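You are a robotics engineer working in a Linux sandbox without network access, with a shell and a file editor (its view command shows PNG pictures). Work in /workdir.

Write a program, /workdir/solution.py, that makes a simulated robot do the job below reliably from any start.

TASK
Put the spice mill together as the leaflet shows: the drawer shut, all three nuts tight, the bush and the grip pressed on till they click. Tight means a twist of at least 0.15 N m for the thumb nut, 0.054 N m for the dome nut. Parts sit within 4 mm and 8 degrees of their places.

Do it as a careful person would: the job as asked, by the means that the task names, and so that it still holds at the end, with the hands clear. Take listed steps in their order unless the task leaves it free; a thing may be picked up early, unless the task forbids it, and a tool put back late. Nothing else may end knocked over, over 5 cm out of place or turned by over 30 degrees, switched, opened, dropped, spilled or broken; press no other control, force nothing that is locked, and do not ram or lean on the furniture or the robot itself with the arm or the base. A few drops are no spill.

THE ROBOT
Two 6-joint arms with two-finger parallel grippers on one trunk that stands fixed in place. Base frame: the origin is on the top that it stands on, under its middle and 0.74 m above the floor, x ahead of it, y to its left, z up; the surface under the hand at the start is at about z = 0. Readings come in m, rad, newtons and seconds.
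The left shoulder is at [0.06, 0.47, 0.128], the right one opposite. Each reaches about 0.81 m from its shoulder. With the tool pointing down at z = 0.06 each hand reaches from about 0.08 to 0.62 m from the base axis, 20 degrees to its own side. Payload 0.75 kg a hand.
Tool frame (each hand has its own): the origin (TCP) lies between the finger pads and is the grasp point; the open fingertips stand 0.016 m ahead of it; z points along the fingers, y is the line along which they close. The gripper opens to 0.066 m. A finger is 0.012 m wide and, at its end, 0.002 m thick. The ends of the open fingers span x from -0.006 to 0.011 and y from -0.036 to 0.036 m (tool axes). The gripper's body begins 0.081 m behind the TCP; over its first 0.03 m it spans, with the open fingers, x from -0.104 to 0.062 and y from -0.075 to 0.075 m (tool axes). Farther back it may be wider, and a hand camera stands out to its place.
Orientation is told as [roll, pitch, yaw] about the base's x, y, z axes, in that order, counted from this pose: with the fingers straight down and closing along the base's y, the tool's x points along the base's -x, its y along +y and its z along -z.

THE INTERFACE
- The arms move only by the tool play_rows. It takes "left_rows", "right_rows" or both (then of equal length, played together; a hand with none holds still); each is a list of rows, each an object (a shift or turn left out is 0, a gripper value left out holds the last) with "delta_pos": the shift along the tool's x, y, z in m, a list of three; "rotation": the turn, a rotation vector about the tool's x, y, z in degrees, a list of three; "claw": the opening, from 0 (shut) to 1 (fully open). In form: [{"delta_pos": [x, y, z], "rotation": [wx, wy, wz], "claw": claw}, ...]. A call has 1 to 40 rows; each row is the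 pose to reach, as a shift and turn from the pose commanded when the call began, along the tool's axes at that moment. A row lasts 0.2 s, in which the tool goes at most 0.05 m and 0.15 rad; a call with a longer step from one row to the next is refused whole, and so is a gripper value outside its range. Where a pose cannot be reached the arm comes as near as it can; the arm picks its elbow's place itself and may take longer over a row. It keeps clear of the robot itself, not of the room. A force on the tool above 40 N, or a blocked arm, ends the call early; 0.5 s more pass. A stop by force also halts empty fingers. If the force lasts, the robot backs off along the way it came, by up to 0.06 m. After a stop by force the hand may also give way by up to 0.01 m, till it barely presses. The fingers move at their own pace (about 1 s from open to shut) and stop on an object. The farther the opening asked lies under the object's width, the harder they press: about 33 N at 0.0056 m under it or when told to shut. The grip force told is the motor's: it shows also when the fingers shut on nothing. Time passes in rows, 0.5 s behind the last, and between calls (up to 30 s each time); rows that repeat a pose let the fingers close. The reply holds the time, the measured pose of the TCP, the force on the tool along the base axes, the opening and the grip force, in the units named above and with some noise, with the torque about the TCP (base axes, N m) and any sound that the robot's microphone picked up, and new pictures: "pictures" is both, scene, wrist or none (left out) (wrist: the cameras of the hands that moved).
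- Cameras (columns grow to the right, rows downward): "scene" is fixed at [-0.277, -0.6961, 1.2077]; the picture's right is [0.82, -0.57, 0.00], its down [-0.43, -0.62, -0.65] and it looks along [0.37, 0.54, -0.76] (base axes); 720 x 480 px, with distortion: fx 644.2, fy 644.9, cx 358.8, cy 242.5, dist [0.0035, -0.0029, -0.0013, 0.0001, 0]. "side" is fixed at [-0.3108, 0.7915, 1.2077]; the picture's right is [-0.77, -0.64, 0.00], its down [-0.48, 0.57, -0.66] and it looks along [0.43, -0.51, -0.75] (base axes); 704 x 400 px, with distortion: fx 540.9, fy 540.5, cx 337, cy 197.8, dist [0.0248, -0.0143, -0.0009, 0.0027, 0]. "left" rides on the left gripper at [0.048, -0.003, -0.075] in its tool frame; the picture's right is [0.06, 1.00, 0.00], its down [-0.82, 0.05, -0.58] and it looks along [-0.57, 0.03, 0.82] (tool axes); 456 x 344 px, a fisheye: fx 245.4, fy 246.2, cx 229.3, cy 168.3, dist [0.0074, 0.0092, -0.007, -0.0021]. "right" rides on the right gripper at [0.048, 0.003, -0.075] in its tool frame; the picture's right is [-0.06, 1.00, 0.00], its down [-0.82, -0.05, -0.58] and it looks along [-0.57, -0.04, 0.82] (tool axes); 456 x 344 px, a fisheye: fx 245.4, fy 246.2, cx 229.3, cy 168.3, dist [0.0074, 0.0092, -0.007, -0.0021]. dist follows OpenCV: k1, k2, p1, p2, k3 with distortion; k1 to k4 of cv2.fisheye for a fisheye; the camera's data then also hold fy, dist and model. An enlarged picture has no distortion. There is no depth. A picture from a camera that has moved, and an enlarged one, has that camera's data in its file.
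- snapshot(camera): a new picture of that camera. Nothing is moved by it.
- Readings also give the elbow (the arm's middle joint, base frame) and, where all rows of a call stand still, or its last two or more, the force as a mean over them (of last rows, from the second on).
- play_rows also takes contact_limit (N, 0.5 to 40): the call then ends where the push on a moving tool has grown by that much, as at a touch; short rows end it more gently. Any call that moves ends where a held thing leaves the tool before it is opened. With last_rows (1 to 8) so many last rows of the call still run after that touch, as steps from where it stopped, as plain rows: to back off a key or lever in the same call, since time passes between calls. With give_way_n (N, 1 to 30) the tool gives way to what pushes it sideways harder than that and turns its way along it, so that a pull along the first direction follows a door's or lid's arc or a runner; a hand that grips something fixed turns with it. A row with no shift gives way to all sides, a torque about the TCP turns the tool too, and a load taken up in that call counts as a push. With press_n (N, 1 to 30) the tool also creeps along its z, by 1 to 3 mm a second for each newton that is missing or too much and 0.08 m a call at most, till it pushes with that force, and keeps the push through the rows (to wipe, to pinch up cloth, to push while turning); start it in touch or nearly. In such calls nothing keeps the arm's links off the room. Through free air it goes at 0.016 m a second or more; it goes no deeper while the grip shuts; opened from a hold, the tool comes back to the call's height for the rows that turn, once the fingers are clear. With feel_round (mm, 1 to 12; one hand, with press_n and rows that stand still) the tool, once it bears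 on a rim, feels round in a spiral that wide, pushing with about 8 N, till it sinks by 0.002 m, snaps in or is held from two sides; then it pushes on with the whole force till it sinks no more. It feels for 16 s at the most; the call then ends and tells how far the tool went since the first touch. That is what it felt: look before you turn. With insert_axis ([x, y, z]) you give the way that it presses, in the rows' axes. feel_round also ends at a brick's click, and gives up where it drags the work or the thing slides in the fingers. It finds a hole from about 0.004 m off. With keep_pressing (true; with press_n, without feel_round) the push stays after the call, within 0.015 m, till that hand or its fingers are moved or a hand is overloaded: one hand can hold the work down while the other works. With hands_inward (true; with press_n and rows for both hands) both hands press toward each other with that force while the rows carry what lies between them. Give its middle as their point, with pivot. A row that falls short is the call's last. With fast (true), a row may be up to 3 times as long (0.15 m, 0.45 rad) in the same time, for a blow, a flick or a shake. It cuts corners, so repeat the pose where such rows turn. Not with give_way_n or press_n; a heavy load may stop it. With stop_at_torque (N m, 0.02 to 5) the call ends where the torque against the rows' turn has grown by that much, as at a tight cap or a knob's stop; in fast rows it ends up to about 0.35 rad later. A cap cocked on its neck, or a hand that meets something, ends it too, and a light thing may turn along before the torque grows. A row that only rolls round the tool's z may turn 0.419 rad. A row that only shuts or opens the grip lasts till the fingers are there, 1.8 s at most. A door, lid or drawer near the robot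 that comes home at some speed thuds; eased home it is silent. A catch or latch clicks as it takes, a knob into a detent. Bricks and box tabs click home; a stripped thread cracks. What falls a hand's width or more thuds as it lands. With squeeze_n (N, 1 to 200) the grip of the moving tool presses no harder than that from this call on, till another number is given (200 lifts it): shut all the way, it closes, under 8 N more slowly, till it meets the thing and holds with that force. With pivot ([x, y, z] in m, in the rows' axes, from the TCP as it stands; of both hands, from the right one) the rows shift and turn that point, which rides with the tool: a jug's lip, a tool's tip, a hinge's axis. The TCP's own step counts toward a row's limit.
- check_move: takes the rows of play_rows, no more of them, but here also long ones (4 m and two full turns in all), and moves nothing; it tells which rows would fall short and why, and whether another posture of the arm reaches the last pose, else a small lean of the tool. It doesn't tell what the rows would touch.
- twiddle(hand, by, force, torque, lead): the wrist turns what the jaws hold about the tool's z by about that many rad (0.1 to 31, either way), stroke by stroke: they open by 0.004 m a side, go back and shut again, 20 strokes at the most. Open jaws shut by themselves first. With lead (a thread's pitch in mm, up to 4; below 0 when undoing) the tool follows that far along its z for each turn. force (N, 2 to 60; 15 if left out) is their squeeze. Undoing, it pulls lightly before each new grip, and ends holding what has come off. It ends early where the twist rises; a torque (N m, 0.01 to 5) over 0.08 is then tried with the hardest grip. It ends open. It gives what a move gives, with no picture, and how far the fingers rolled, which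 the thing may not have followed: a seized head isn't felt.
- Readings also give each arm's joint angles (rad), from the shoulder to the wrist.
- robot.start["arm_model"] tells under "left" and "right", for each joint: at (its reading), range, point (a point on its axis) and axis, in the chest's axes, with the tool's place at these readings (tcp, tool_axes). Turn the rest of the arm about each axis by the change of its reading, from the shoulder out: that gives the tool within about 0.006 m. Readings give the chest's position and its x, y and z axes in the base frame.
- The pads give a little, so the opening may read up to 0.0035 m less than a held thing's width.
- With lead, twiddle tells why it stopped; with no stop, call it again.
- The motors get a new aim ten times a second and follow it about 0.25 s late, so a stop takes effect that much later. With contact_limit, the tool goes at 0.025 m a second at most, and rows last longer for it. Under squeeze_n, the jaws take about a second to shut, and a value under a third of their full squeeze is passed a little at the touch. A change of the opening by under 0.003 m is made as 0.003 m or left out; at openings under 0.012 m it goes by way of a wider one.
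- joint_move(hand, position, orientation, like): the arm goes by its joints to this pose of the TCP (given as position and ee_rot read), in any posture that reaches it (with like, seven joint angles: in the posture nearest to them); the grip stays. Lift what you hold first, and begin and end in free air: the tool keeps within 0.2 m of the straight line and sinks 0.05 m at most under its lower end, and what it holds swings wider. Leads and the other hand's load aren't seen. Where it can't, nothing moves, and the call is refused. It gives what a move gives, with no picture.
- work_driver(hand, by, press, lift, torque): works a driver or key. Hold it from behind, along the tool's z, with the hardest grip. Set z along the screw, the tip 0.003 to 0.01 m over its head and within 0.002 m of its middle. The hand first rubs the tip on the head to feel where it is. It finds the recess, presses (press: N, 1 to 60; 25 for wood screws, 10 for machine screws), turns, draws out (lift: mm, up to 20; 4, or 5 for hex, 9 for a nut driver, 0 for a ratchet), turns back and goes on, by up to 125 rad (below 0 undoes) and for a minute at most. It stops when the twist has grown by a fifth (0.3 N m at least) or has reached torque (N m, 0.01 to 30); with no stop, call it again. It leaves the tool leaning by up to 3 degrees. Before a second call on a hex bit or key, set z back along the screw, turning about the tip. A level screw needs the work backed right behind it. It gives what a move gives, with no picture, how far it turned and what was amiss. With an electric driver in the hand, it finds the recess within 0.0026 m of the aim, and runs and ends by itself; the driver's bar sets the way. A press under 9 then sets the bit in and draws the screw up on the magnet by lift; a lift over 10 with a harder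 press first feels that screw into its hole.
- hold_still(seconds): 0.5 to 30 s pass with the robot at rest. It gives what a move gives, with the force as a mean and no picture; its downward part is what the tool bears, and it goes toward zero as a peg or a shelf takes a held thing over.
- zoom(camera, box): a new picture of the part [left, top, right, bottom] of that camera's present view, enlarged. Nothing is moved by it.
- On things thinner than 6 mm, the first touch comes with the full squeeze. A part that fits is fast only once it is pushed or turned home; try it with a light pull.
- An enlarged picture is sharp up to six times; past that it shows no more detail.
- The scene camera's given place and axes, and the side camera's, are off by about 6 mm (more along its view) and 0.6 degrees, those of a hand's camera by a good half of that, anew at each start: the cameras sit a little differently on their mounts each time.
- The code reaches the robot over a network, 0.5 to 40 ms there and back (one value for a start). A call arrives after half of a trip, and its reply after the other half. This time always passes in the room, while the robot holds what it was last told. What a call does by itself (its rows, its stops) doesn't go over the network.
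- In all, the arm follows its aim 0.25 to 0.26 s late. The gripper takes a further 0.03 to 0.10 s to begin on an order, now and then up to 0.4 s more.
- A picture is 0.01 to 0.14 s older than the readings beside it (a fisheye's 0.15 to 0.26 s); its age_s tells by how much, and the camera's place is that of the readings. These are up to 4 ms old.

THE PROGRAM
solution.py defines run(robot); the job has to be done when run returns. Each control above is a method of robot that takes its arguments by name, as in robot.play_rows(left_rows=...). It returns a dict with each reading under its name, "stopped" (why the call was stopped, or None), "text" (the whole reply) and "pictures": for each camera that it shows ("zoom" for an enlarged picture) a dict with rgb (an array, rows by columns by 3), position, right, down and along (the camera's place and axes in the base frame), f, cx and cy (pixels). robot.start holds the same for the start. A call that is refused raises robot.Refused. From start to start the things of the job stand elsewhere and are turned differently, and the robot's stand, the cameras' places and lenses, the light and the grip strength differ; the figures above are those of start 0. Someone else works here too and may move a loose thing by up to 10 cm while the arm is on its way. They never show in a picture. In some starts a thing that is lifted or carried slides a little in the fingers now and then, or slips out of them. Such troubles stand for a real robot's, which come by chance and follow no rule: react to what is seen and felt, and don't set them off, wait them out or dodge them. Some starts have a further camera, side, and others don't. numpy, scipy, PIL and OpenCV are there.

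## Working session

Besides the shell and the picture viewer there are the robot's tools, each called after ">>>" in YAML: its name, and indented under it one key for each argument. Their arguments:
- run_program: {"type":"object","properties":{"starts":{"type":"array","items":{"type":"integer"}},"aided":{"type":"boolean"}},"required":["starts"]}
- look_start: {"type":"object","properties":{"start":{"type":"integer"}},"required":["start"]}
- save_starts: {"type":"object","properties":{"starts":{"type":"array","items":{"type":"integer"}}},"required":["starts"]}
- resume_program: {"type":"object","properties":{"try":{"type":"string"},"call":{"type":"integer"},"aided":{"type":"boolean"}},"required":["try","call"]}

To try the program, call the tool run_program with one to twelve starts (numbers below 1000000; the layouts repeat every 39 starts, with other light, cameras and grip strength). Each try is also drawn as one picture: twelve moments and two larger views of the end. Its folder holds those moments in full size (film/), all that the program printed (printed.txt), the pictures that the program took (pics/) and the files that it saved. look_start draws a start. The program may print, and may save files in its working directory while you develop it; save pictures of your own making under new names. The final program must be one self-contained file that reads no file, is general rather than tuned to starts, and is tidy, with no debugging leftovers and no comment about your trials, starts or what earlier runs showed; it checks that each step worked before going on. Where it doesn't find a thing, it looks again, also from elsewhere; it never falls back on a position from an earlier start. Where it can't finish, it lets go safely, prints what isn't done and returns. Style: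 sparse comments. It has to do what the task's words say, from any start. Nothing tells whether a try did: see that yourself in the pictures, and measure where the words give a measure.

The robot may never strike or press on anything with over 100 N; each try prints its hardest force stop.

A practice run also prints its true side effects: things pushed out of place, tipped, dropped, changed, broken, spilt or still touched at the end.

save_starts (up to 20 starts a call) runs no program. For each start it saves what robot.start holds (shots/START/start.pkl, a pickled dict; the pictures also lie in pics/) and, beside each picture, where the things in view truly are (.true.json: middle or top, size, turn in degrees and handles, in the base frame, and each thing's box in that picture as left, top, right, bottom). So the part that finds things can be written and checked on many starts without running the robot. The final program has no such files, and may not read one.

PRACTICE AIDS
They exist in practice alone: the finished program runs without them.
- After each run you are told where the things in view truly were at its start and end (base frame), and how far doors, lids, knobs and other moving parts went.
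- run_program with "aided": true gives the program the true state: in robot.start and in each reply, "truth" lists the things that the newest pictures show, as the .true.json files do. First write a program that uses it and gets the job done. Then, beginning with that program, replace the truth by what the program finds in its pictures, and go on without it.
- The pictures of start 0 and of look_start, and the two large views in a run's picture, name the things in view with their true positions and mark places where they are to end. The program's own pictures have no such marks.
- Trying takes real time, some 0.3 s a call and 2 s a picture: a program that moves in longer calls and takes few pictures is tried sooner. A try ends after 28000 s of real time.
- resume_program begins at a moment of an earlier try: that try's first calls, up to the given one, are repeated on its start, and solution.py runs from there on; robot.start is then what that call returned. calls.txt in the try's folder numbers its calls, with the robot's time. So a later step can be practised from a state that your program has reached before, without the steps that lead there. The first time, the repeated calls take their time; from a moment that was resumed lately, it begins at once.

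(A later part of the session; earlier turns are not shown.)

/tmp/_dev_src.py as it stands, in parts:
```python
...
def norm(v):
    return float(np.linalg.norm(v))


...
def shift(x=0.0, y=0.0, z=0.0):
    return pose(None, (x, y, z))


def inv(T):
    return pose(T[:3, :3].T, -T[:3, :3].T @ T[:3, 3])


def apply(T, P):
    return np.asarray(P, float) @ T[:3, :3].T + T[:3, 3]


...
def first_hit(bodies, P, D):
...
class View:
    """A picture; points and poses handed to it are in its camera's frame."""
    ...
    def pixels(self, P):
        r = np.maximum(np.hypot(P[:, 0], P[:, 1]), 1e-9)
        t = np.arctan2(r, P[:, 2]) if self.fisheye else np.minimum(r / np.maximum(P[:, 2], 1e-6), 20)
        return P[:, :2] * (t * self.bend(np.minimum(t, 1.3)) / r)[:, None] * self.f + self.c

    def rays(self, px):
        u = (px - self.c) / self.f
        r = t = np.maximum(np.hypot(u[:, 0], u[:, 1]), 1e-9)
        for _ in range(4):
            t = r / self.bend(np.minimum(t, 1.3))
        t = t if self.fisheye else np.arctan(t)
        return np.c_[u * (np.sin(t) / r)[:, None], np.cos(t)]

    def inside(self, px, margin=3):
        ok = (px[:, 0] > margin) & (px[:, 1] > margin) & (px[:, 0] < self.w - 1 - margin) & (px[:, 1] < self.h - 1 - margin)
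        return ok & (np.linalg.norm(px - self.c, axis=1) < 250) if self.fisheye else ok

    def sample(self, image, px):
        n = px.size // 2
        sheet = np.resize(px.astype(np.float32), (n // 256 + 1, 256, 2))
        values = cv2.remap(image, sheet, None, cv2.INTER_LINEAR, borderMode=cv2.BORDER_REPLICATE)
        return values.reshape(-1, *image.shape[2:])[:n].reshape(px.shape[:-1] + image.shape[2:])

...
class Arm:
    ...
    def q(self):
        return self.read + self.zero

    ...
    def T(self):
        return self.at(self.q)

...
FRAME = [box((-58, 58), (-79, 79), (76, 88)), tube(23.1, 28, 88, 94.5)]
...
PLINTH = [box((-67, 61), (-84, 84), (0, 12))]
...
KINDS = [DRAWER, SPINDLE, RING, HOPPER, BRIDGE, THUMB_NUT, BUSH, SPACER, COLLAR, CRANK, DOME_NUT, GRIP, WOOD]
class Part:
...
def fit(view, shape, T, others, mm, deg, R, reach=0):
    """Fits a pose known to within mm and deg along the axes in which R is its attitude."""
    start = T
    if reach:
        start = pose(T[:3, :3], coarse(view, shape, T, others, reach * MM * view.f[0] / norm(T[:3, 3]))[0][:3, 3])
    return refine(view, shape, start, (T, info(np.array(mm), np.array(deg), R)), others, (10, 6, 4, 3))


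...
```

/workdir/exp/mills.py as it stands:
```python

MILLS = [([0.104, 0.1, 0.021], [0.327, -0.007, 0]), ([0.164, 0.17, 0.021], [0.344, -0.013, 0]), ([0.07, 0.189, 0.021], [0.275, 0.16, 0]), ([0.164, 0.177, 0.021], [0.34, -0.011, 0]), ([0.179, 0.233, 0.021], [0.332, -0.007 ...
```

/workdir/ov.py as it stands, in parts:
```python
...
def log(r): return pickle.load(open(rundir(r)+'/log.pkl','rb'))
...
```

>>> run_program:
  starts: [6,34,8,25,12,5,22,36]
  aided: true

```text
start 6: the program ran to its end; ended at 112 s after 120 calls; force stops 0; side effects: none; picture: runs/028_start6/film.png
truly, at the start (base frame, m): mill drawer middle [0.172, 0.019, 0.021], turned 135.0 degrees; grinding spindle middle [0.303, 0.516, 0.016], turned -54.0 degrees; grinding ring middle [0.426, 0.396, 0.01], turned -21.0 degrees; brass hopper middle [0.121, 0.226, 0.018], turned -175.0 degrees; mill bridge middle [0.263, 0.486, 0.006], turned -55.0 degrees; spacer middle [0.107, -0.089, 0.006], turned 23.0 degrees; notched collar middle [0.471, -0.01, 0.005], turned -162.0 degrees; mill crank middle [0.206, -0.277, 0.012], turned 177.0 degrees; thumb nut middle [0.456, -0.107, 0.007], turned 0.0 degrees; thumb nut middle [0.182, -0.101, 0.007], turned 30.0 degrees; nylon bush middle [0.158, -0.193, 0.009], turned 3.0 degrees; dome nut middle [0.259, -0.127, 0.01], turned -26.0 degrees; crank grip middle [0.265, -0.178, 0.013], turned -164.0 degrees; spindle block middle [0.445, 0.2, 0.011], turned -90.0 degrees; leaflet middle [0.667, 0.103, 0.133], turned -102.0 degrees
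truly, at the end (base frame, m): mill drawer middle [0.172, 0.019, 0.021], turned 135.0 degrees; grinding spindle middle [0.303, 0.516, 0.016], turned -54.0 degrees; grinding ring middle [0.426, 0.396, 0.01], turned -21.0 degrees; brass hopper middle [0.121, 0.226, 0.018], turned -175.0 degrees; mill bridge middle [0.263, 0.486, 0.006], turned -55.0 degrees; spacer middle [0.107, -0.089, 0.006], turned 23.0 degrees; notched collar middle [0.471, -0.01, 0.005], turned -162.0 degrees; mill crank middle [0.206, -0.277, 0.012], turned 177.0 degrees; thumb nut middle [0.456, -0.107, 0.007], turned 0.0 degrees; thumb nut middle [0.182, -0.101, 0.007], turned 30.0 degrees; nylon bush middle [0.158, -0.193, 0.009], turned 3.0 degrees; dome nut middle [0.259, -0.127, 0.01], turned -26.0 degrees; crank grip middle [0.265, -0.178, 0.013], turned -164.0 degrees

start 34: the program ran to its end; ended at 185 s after 245 calls; force stops 0; side effects: none; picture: runs/028_start34/film.png
truly, at the start (base frame, m): mill drawer middle [0.298, 0.129, 0.021], turned -110.0 degrees; grinding spindle middle [0.243, 0.304, 0.01], turned -3.0 degrees; grinding ring middle [0.235, -0.096, 0.01], turned 19.0 degrees; brass hopper middle [0.464, -0.043, 0.018], turned -23.0 degrees; mill bridge middle [0.142, 0.26, 0.006], turned -81.0 degrees; spacer middle [0.487, -0.272, 0.006], turned -131.0 degrees; notched collar middle [0.147, -0.044, 0.005], turned -168.0 degrees; mill crank middle [0.318, -0.445, 0.012], turned 147.0 degrees; thumb nut middle [0.201, -0.191, 0.007], turned 119.0 degrees; thumb nut middle [0.24, -0.247, 0.007], turned 68.0 degrees; nylon bush middle [0.222, 0.044, 0.009], turned -20.0 degrees; dome nut middle [0.505, -0.375, 0.01], turned -79.0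 degrees; crank grip middle [0.214, -0.31, 0.013], turned 103.0 degrees; split peas jar middle [0.715, 0.55, 0.09], turned -85.0 degrees; leaflet middle [0.661, -0.114, 0.133], turned -83.0 degrees
truly, at the end (base frame, m): mill drawer middle [0.298, 0.129, 0.021], turned -110.0 degrees; grinding spindle middle [0.243, 0.304, 0.01], turned -3.0 degrees; grinding ring middle [0.235, -0.096, 0.01], turned 19.0 degrees; brass hopper middle [0.464, -0.043, 0.018], turned -23.0 degrees; mill bridge middle [0.142, 0.26, 0.006], turned -81.0 degrees; spacer middle [0.487, -0.272, 0.006], turned -131.0 degrees; notched collar middle [0.147, -0.044, 0.005], turned -168.0 degrees; mill crank middle [0.318, -0.445, 0.012], turned 147.0 degrees; thumb nut middle [0.201, -0.191, 0.007], turned 119.0 degrees; thumb nut middle [0.24, -0.247, 0.007], turned 68.0 degrees; nylon bush middle [0.222, 0.044, 0.009], turned -20.0 degrees; dome nut middle [0.505, -0.375, 0.01], turned -79.0 degrees; crank grip middle [0.214, -0.31, 0.013], turned 103.0 degrees

start 8: the program ran to its end; ended at 110 s after 110 calls; force stops 0; side effects: none; picture: runs/028_start8/film.png
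truly, at the start (base frame, m): mill drawer middle [0.291, 0.334, 0.021], turned 147.0 degrees; grinding spindle middle [0.444, 0.03, 0.01], turned 40.0 degrees; grinding ring middle [0.206, -0.013, 0.01], turned 139.0 degrees; brass hopper middle [0.189, 0.198, 0.018], turned 159.0 degrees; mill bridge middle [0.201, 0.569, 0.006], turned -50.0 degrees; spacer middle [0.338, 0.237, 0.006], turned -3.0 degrees; notched collar middle [0.31, -0.126, 0.005], turned 78.0 degrees; mill crank middle [0.219, -0.219, 0.012], turned -82.0 degrees; thumb nut middle [0.454, 0.132, 0.007], turned 30.0 degrees; thumb nut middle [0.391, -0.08, 0.007], turned -123.0 degrees; nylon bush middle [0.457, 0.201, 0.009], turned 97.0 degrees; dome nut middle [0.51, -0.056, 0.01], turned 3.0 degrees; crank grip middle [0.385, -0.169, 0.013], turned -107.0 degrees; spindle block middle [0.445, 0.3, 0.011], turned -90.0 degrees; leaflet middle [0.679, 0.143, 0.133], turned -95.0 degrees
truly, at the end (base frame, m): mill drawer middle [0.291, 0.334, 0.021], turned 147.0 degrees; grinding spindle middle [0.444, 0.03, 0.01], turned 40.0 degrees; grinding ring middle [0.206, -0.013, 0.01], turned 139.0 degrees; brass hopper middle [0.189, 0.198, 0.018], turned 159.0 degrees; mill bridge middle [0.201, 0.569, 0.006], turned -50.0 degrees; spacer middle [0.338, 0.237, 0.006], turned -3.0 degrees; notched collar middle [0.31, -0.126, 0.005], turned 78.0 degrees; mill crank middle [0.219, -0.219, 0.012], turned -82.0 degrees; thumb nut middle [0.454, 0.132, 0.007], turned 30.0 degrees; thumb nut middle [0.391, -0.08, 0.007], turned -123.0 degrees; nylon bush middle [0.457, 0.201, 0.009], turned 97.0 degrees; dome nut middle [0.51, -0.056, 0.01], turned 3.0 degrees; crank grip middle [0.385, -0.169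, 0.013], turned -107.0 degrees

start 25: the program ran to its end; ended at 111 s after 111 calls; force stops 0; side effects: none; picture: runs/028_start25/film.png
truly, at the start (base frame, m): mill drawer middle [0.246, 0.181, 0.021], turned -1.0 degrees; grinding spindle middle [0.062, 0.184, 0.01], turned 5.0 degrees; grinding ring middle [0.095, 0.001, 0.01], turned 176.0 degrees; brass hopper middle [0.238, 0.34, 0.018], turned 65.0 degrees; mill bridge middle [0.007, 0.216, 0.006], turned 89.0 degrees; spacer middle [0.175, -0.129, 0.006], turned 5.0 degrees; notched collar middle [0.233, -0.378, 0.005], turned -109.0 degrees; mill crank middle [0.118, -0.227, 0.012], turned 138.0 degrees; thumb nut middle [0.125, 0.069, 0.007], turned -9.0 degrees; thumb nut middle [0.313, -0.218, 0.007], turned 172.0 degrees; nylon bush middle [0.238, -0.28, 0.009], turned 19.0 degrees; dome nut middle [0.418, -0.205, 0.01], turned 142.0 degrees; crank grip middle [0.374, -0.126, 0.013], turned 91.0 degrees; spindle block middle [0.345, 0.2, 0.011], turned -90.0 degrees; leaflet middle [0.578, -0.054, 0.133], turned -92.0 degrees
truly, at the end (base frame, m): mill drawer middle [0.246, 0.181, 0.021], turned -1.0 degrees; grinding spindle middle [0.062, 0.184, 0.01], turned 5.0 degrees; grinding ring middle [0.095, 0.001, 0.01], turned 176.0 degrees; brass hopper middle [0.238, 0.34, 0.018], turned 65.0 degrees; mill bridge middle [0.007, 0.216, 0.006], turned 89.0 degrees; spacer middle [0.175, -0.129, 0.006], turned 5.0 degrees; notched collar middle [0.233, -0.378, 0.005], turned -109.0 degrees; mill crank middle [0.118, -0.227, 0.012], turned 138.0 degrees; thumb nut middle [0.125, 0.069, 0.007], turned -9.0 degrees; thumb nut middle [0.313, -0.218, 0.007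], turned 172.0 degrees; nylon bush middle [0.238, -0.28, 0.009], turned 19.0 degrees; dome nut middle [0.418, -0.205, 0.01], turned 142.0 degrees; crank grip middle [0.374, -0.126, 0.013], turned 91.0 degrees; oregano jar middle [0.625, -0.56, 0.046], turned -76.0 degrees; paprika jar middle [0.635, -0.615, 0.046], turned -110.0 degrees; cumin jar middle [0.615, -0.67, 0.046], turned -58.0 degrees

start 12: the program ran to its end; ended at 116 s after 145 calls; force stops 0; side effects: none; picture: runs/028_start12/film.png
truly, at the start (base frame, m): mill drawer middle [0.165, -0.127, 0.021], turned -145.0 degrees; grinding spindle middle [0.371, 0.305, 0.01], turned -174.0 degrees; grinding ring middle [0.213, 0.097, 0.01], turned -172.0 degrees; brass hopper middle [0.462, 0.113, 0.018], turned -79.0 degrees; mill bridge middle [0.085, 0.122, 0.006], turned 127.0 degrees; spacer middle [0.14, -0.275, 0.006], turned -59.0 degrees; notched collar middle [0.29, -0.362, 0.005], turned 145.0 degrees; mill crank middle [0.478, -0.15, 0.012], turned 84.0 degrees; thumb nut middle [0.274, -0.538, 0.007], turned 118.0 degrees; thumb nut middle [0.426, -0.192, 0.007], turned -23.0 degrees; nylon bush middle [0.354, -0.479, 0.009], turned -103.0 degrees; dome nut middle [0.465, -0.4, 0.01], turned 8.0 degrees; crank grip middle [0.22, -0.42, 0.013], turned 55.0 degrees; split peas jar middle [0.715, 0.45, 0.09], turned -85.0 degrees
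truly, at the end (base frame, m): mill drawer middle [0.165, -0.127, 0.021], turned -145.0 degrees; grinding spindle middle [0.371, 0.305, 0.01], turned -174.0 degrees; grinding ring middle [0.213, 0.097, 0.01], turned -172.0 degrees; brass hopper middle [0.462, 0.113, 0.018], turned -79.0 degrees; mill bridge middle [0.085, 0.122, 0.006], turned 127.0 degrees; spacer middle [0.14, -0.275, 0.006], turned -59.0 degrees; notched collar middle [0.29, -0.362, 0.005], turned 145.0 degrees; mill crank middle [0.478, -0.15, 0.012], turned 84.0 degrees; thumb nut middle [0.274, -0.538, 0.007], turned 118.0 degrees; thumb nut middle [0.426, -0.192, 0.007], turned -23.0 degrees; nylon bush middle [0.354, -0.479, 0.009], turned -103.0 degrees; dome nut middle [0.465, -0.4, 0.01], turned 8.0 degrees; crank grip middle [0.22, -0.42, 0.013], turned 55.0 degrees; leaflet middle [0.677, -0.153, 0.133], turned -99.0 degrees; spindle block middle [0.445, 0.0, 0.011], turned -90.0 degrees

start 5: the program ran to its end; ended at 111 s after 126 calls; force stops 0; side effects: none; picture: runs/028_start5/film.png
truly, at the start (base frame, m): mill drawer middle [0.204, 0.21, 0.021], turned 27.0 degrees; grinding spindle middle [0.307, 0.281, 0.01], turned 14.0 degrees; grinding ring middle [0.137, 0.323, 0.01], turned 172.0 degrees; brass hopper middle [0.022, 0.121, 0.018], turned 101.0 degrees; mill bridge middle [0.273, 0.414, 0.006], turned 3.0 degrees; spacer middle [0.234, -0.075, 0.006], turned -71.0 degrees; notched collar middle [0.317, -0.124, 0.005], turned -177.0 degrees; mill crank middle [0.407, -0.04, 0.012], turned 6.0 degrees; thumb nut middle [0.183, -0.21, 0.007], turned 17.0 degrees; thumb nut middle [0.251, -0.161, 0.007], turned 81.0 degrees; nylon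 bush middle [0.432, -0.109, 0.009], turned -98.0 degrees; dome nut middle [0.323, -0.397, 0.01], turned 146.0 degrees; crank grip middle [0.348, -0.178, 0.013], turned -169.0 degrees; spindle block middle [0.395, 0.25, 0.011], turned -90.0 degrees; leaflet middle [0.616, -0.028, 0.133], turned -82.0 degrees
truly, at the end (base frame, m): mill drawer middle [0.204, 0.21, 0.021], turned 27.0 degrees; grinding spindle middle [0.307, 0.281, 0.01], turned 14.0 degrees; grinding ring middle [0.137, 0.323, 0.01], turned 172.0 degrees; brass hopper middle [0.022, 0.121, 0.018], turned 101.0 degrees; mill bridge middle [0.273, 0.414, 0.006], turned 3.0 degrees; spacer middle [0.234, -0.075, 0.006], turned -71.0 degrees; notched collar middle [0.317, -0.124, 0.005], turned -177.0 degrees; mill crank middle [0.407, -0.04, 0.012], turned 6.0 degrees; thumb nut middle [0.183, -0.21, 0.007], turned 17.0 degrees; thumb nut middle [0.251, -0.161, 0.007], turned 81.0 degrees; nylon bush middle [0.432, -0.109, 0.009], turned -98.0 degrees; dome nut middle [0.323, -0.397, 0.01], turned 146.0 degrees; crank grip middle [0.348, -0.178, 0.013], turned -169.0 degrees; spindle block middle [0.395, 0.25, 0.011], turned -90.0 degrees

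start 22: the program ran to its end; ended at 121 s after 120 calls; force stops 0; side effects: none; picture: runs/028_start22/film.png
truly, at the start (base frame, m): mill drawer middle [0.121, 0.093, 0.021], turned -23.0 degrees; grinding spindle middle [0.54, 0.266, 0.01], turned 159.0 degrees; grinding ring middle [0.192, -0.194, 0.01], turned -69.0 degrees; brass hopper middle [0.423, 0.309, 0.018], turned -128.0 degrees; mill bridge middle [0.16, 0.272, 0.006], turned 88.0 degrees; spacer middle [0.431, -0.465, 0.006], turned 1.0 degrees; notched collar middle [0.181, -0.356, 0.005], turned 25.0 degrees; mill crank middle [0.388, -0.309, 0.012], turned 124.0 degrees; thumb nut middle [0.431, -0.206, 0.007], turned -126.0 degrees; thumb nut middle [0.446, -0.132, 0.007], turned -154.0 degrees; nylon bush middle [0.365, 0.083, 0.009], turned -70.0 degrees; dome nut middle [0.228, -0.5, 0.01], turned 112.0 degrees; crank grip middle [0.289, -0.263, 0.013], turned -161.0 degrees; spindle block middle [0.445, 0.1, 0.011], turned -90.0 degrees; leaflet middle [0.657, -0.192, 0.133], turned -104.0 degrees
truly, at the end (base frame, m): mill drawer middle [0.121, 0.093, 0.021], turned -23.0 degrees; grinding spindle middle [0.54, 0.266, 0.01], turned 159.0 degrees; grinding ring middle [0.192, -0.194, 0.01], turned -69.0 degrees; brass hopper middle [0.423, 0.309, 0.018], turned -128.0 degrees; mill bridge middle [0.16, 0.272, 0.006], turned 88.0 degrees; spacer middle [0.431, -0.465, 0.006], turned 1.0 degrees; notched collar middle [0.181, -0.356, 0.005], turned 25.0 degrees; mill crank middle [0.388, -0.309, 0.012], turned 124.0 degrees; thumb nut middle [0.431, -0.206, 0.007], turned -126.0 degrees; thumb nut middle [0.446, -0.132, 0.007], turned -154.0 degrees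; nylon bush middle [0.365, 0.083, 0.009], turned -70.0 degrees; dome nut middle [0.228, -0.5, 0.01], turned 112.0 degrees; crank grip middle [0.289, -0.263, 0.013], turned -161.0 degrees; leaflet middle [0.657, -0.192, 0.133], turned -104.0 degrees; oregano jar middle [0.725, -0.66, 0.046], turned -76.0 degrees

start 36: the program ran to its end; ended at 120 s after 137 calls; force stops 0; side effects: none; picture: runs/028_start36/film.png
truly, at the start (base frame, m): mill drawer middle [0.233, 0.054, 0.021], turned -100.0 degrees; grinding spindle middle [0.421, -0.018, 0.01], turned 129.0 degrees; grinding ring middle [0.163, -0.102, 0.01], turned -13.0 degrees; brass hopper middle [0.192, 0.209, 0.018], turned 87.0 degrees; mill bridge middle [0.206, 0.32, 0.006], turned -147.0 degrees; spacer middle [0.396, -0.429, 0.006], turned 175.0 degrees; notched collar middle [0.444, -0.222, 0.005], turned -73.0 degrees; mill crank middle [0.206, -0.369, 0.012], turned -78.0 degrees; thumb nut middle [0.165, -0.204, 0.007], turned -5.0 degrees; thumb nut middle [0.028, -0.268, 0.007], turned -48.0 degrees; nylon bush middle [0.261, -0.288, 0.009], turned 176.0 degrees; dome nut middle [0.394, -0.315, 0.01], turned -159.0 degrees; crank grip middle [0.313, -0.269, 0.013], turned 99.0 degrees; leaflet middle [0.615, -0.256, 0.133], turned -87.0 degrees; split peas jar middle [0.665, 0.5, 0.09], turned -85.0 degrees
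truly, at the end (base frame, m): mill drawer middle [0.233, 0.054, 0.021], turned -100.0 degrees; grinding spindle middle [0.421, -0.018, 0.01], turned 129.0 degrees; grinding ring middle [0.163, -0.102, 0.01], turned -13.0 degrees; brass hopper middle [0.192, 0.209, 0.018], turned 87.0 degrees; mill bridge middle [0.206, 0.32, 0.006], turned -147.0 degrees; spacer middle [0.396, -0.429, 0.006], turned 175.0 degrees; notched collar middle [0.444, -0.222, 0.005], turned -73.0 degrees; mill crank middle [0.206, -0.369, 0.012], turned -78.0 degrees; thumb nut middle [0.165, -0.204, 0.007], turned -5.0 degrees; thumb nut middle [0.028, -0.268, 0.007], turned -48.0 degrees; nylon bush middle [0.261, -0.288, 0.009], turned 176.0 degrees; dome nut middle [0.394, -0.315, 0.01], turned -159.0 degrees; crank grip middle [0.313, -0.269, 0.013], turned 99.0 degrees; leaflet middle [0.615, -0.256, 0.133], turned -87.0 degrees; spindle block middle [0.395, 0.05, 0.011], turned -90.0 degrees; split peas jar middle [0.665, 0.5, 0.09], turned -85.0 degrees
```

```bash
cd /workdir; for s in 6 34 8 25 12 5 22 36; do f=runs/028_start$s/trace.txt; echo "$s: $(grep -h -E 'array\(\[0.[0-9]+, +-?0' $f | cut -c1-50| tail -1) $(grep -h leaflet $f) looks $(grep -c look $f) $(grep look $f | tail -1) $(grep -c Trace $f)"; done; grep look runs/028_start34/trace.txt | cut -c1-80 | head -14; ls -la runs/028_start6/ | head -20; ls runs/028_start6/pics | wc -l
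```

```text
6: 41 [(array([0.24, 0.12]), -12.0)] 47   leaflet 0.50437367 0.24 0.12 -11.46 looks 10 120   look left 55.95 [] 0
34:  47   leaflet 0.4403324 0.23 -0.03 6.88 looks 23 245   look right 3.25 ['rin', 'bri', 'thu', 'dom'] 0
8: 41 [(array([0.25, 0.05]), -5.0)] 47   leaflet 0.54534614 0.25 0.05 -4.58 looks 9 110   look left 66.90 [] 0
25:  47   leaflet 0.54015946 0.25 -0.05 -1.15 looks 10 111   look right 105.50 [] 0
12: 39 mill err [-1.76  0.38  0.    0.    0.   -0.45]  45   leaflet 0.5266743 0.25 0.06 -8.02 looks 12 145   look right 73.50 [] 0
5:  47   leaflet 0.5168593 0.24 -0.09 8.02 looks 10 126   look right 39.25 [] 0
22: 41 mill err [-1.8  -3.01  0.    0.    0.   -0.55]  47   leaflet 0.5445209 0.23 -0.07 -13.75 looks 12 120   look right 53.50 [] 0
36: 41 mill err [4.55 1.35 0.   0.   0.   0.42] [(arra 47   leaflet 0.5677179 0.23 -0.11 3.44 looks 11 137   look right 55.50 [] 0
62   look left 477.00 ['dra', 'spi', 'rin', 'hop', 'bri', 'thu', 'bus', 'spa', '
75   look right 456.00 ['dra', 'spi', 'rin', 'hop', 'bri', 'thu', 'bus', 'spa', 
82   look right 326.50 ['dra', 'spi', 'rin', 'bri', 'thu', 'bus', 'spa', 'cra', 
92   look right 258.50 ['dra', 'spi', 'rin', 'bri', 'thu', 'bus', 'spa', 'cra', 
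96   look right 180.00 ['dra', 'spi', 'rin', 'bri', 'thu', 'bus', 'spa', 'dom']
108   look left 157.50 ['spi', 'rin', 'bri', 'thu', 'bus', 'spa', 'dom']
115   look left 144.50 ['spi', 'rin', 'bri', 'thu', 'bus', 'spa', 'dom']
122   look left 109.50 ['spi', 'rin', 'bri', 'thu', 'bus', 'spa', 'dom']
134   look right 74.40 ['spi', 'rin', 'bri', 'thu', 'spa', 'dom']
141   look right 38.50 ['spi', 'rin', 'bri', 'thu', 'spa', 'dom']
146   look left 33.75 ['spi', 'rin', 'bri', 'thu', 'spa', 'dom']
156   look left 47.00 ['spi', 'rin', 'bri', 'thu', 'spa', 'dom']
162   look left 41.75 ['spi', 'rin', 'bri', 'thu', 'spa', 'dom']
166   look left 27.50 ['spi', 'rin', 'bri', 'thu', 'spa', 'dom']
total 71372
drwxr-xr-x  4 agent agent     4096 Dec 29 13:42 .
drwxr-xr-x 51 agent agent     4096 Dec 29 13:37 ..
-rw-r--r--  1 agent agent     2085 Jan  1  1970 calls.txt
-rw-r--r--  1 agent agent  8655168 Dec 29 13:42 ck_end.pkl
-rw-r--r--  1 agent agent  8495753 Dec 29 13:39 ck_survey.pkl
drwxr-xr-x  2 agent agent     4096 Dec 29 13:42 film
-rw-r--r--  1 agent agent  1682106 Jan  1  1970 film.png
-rw-r--r--  1 agent agent 12333276 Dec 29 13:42 fits.pkl
-rw-r--r--  1 agent agent 41743110 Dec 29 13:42 log.pkl
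drwxr-xr-x  2 agent agent     4096 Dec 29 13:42 pics
-rw-r--r--  1 agent agent        0 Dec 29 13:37 printed.txt
-rw-r--r--  1 agent agent   133439 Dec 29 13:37 solution.py
-rw-r--r--  1 agent agent      811 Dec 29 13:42 trace.txt
172
```

```bash
cd /workdir && for s in 6 34 8 25 12 5 22 36; do grep -h "mill err" runs/028_start$s/trace.txt | cut -c1-60; done; df -h /workdir | tail -1; du -sh runs
```

```text
41 mill err [-1.98  3.24  0.    0.    0.    0.69] [(array([ 
41 mill err [48.34  0.94  0.    0.    0.   -0.75] [(array([ 
41 mill err [-4.75  2.53  0.    0.    0.    0.27] [(array([ 
41 mill err [-0.21  2.04  0.    0.    0.    0.11] [(array([ 
39 mill err [-1.76  0.38  0.    0.    0.   -0.45] [(array([ 
41 mill err [-1.59  0.3   0.    0.    0.    0.06] [(array([ 
41 mill err [-1.8  -3.01  0.    0.    0.   -0.55] [(array([ 
41 mill err [4.55 1.35 0.   0.   0.   0.42] [(array([ 0.  , 
/dev/vda        252G  4.2G   77G   6% /
2.5G	runs
```

```bash
cd /workdir && sed -i 's/\[0.309, -0.088, 0\]/[0.335, -0.088, 0]/' exp/mills.py && cat > data.py <<'E'
from ov import *
BY={k.name:k for k in KINDS}
def blobs(runs=None):
    out=[]
    for r in runs or sorted(glob.glob('/workdir/runs/028_*')):
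        r=os.path.basename(r)
        for l in log(r):
            if l['tag']=='blob':
                fix=shift(-0.05) if r=='028_start34' else np.eye(4)
                l['truth']=[Part(BY[n],fix@T) for n,T in l['truth']]; l['known']=[Part(BY[n],fix@T) for n,T in l['known']]; l['run']=r[9:]
                l['pic']={k:v for k,v in l['pic'].items() if k!='truth'}
                out.append(l)
    return out
E
cat > t33.py <<'E'
from data import *
MIX=np.array([[1/3,1/3,1/3],[1,-1,0],[.5,.5,-1]])
S=collections.defaultdict(list); B=blobs(); print(len(B), collections.Counter(b['run'] for b in B))
for b in B:
    v=View(b['pic']); C=inv(b['camera'])
    for p in b['truth']:
        px=v.pixels(apply(C@p.T,p.kind.points))
        if v.inside(px).mean()<0.95: continue
        others=[b['hand'],(FRAME+PLINTH,C)]+[(q.kind.shape,C@q.T) for q in b['truth'] if q is not p and norm(q.middle-p.middle)<0.2]
        try: T,_,sc=fit(v,p.kind.shape,C@p.T,others,(5,5,.3),(.3,.3,3),p.T[:3,:3],3)
        except Exception: continue
        lo,hi=px.min(0),px.max(0); m=0.004*v.f[0]/T[2,3]
        G=np.stack(np.meshgrid(np.linspace(lo[0]-m,hi[0]+m,45),np.linspace(lo[1]-m,hi[1]+m,45)),2).reshape(-1,2); G=G[v.inside(G)]
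        R=v.rays(G); own=first_hit([(p.kind.shape,T)],0*R,R); oth=first_hit(others,0*R,R)
        ins=own<oth; out=np.isinf(own)&np.isinf(oth)
        if ins.sum()<0.9*np.isfinite(own).sum() or out.sum()<50: continue
        col=v.sample(v.log,G); d=(col[ins]-np.median(col[out],0))@MIX.T
        S[p.kind.name].append([*np.median(d,0),sc,*(np.median(col[out],0)@MIX.T),norm((b['camera']@T-p.T)[:3,3])*1000])
for k,v in S.items():
    v=np.array(v); print('%-14s'%k,len(v),'mean',v.mean(0)[:4],'sd',v.std(0)[:4],'min',v.min(0)[:4],'max',v.max(0)[[0,1,2,7]])
print(np.vstack(list(S.values()))[:,4:7].min(0),np.vstack(list(S.values()))[:,4:7].max(0))
E
OMP_NUM_THREADS=1 python3 t33.py
```

```text
518 Counter({'34': 145, '12': 73, '36': 65, '5': 57, '6': 49, '22': 46, '8': 42, '25': 41})
bridge         17 mean [-0.47 -0.47 -0.19  0.33] sd [0.09 0.08 0.04 0.04] min [-0.63 -0.58 -0.25  0.27] max [-0.31 -0.31 -0.13  4.57]
hopper         13 mean [-0.46  0.2   0.83  0.4 ] sd [0.18 0.05 0.1  0.07] min [-0.84  0.14  0.73  0.25] max [-0.28  0.31  1.    3.89]
ring           25 mean [-0.84  0.05 -0.03  0.35] sd [0.15 0.05 0.09 0.05] min [-1.02 -0.08 -0.26  0.25] max [-0.43  0.14  0.12  5.71]
drawer         15 mean [-0.45  0.16  0.23  0.31] sd [0.13 0.04 0.05 0.09] min [-0.72  0.09  0.13  0.16] max [-0.2   0.21  0.3   4.75]
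spindle        24 mean [-0.2  -0.05 -0.2   0.26] sd [0.08 0.04 0.07 0.06] min [-0.4  -0.11 -0.3   0.16] max [-0.1   0.04 -0.05  5.54]
spacer         21 mean [-1.09 -0.03 -0.22  0.43] sd [0.11 0.04 0.07 0.07] min [-1.32 -0.11 -0.33  0.32] max [-0.92  0.07 -0.06  4.86]
bush           28 mean [ 0.29 -0.13 -0.32  0.45] sd [0.11 0.03 0.04 0.07] min [ 0.07 -0.2  -0.4   0.32] max [ 0.52 -0.07 -0.19  6.28]
thumb nut      53 mean [-0.47  0.14  0.81  0.4 ] sd [0.16 0.05 0.07 0.07] min [-0.71  0.02  0.69  0.25] max [-0.01  0.21  0.96  6.4 ]
grip           19 mean [-0.41  0.36  0.43  0.28] sd [0.04 0.02 0.04 0.05] min [-0.49  0.31  0.38  0.17] max [-0.3   0.4   0.51  6.77]
collar         20 mean [-0.14 -0.08 -0.22  0.33] sd [0.17 0.03 0.04 0.04] min [-0.39 -0.13 -0.29  0.21] max [ 0.12 -0.04 -0.17  4.25]
dome nut       23 mean [-0.14 -0.   -0.07  0.28] sd [0.03 0.02 0.07 0.07] min [-0.19 -0.06 -0.22  0.14] max [-0.06  0.03  0.03  6.09]
crank          17 mean [-0.51 -0.48 -0.2   0.31] sd [0.04 0.04 0.04 0.08] min [-0.61 -0.54 -0.27  0.14] max [-0.45 -0.42 -0.12  3.99]
spindle block  22 mean [0.02 0.03 0.09 0.36] sd [0.05 0.02 0.02 0.1 ] min [-0.06  0.    0.06  0.22] max [0.13 0.06 0.12 5.32]
[4.55 0.06 0.25] [5.49 0.32 0.61]/tmp/_dev_src.py:333: RuntimeWarning: Mean of empty slice.
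  mid = px.mean(0)
numpy/_core/_methods.py:136: RuntimeWarning: invalid value encountered in divide
  ret = um.true_divide(
```

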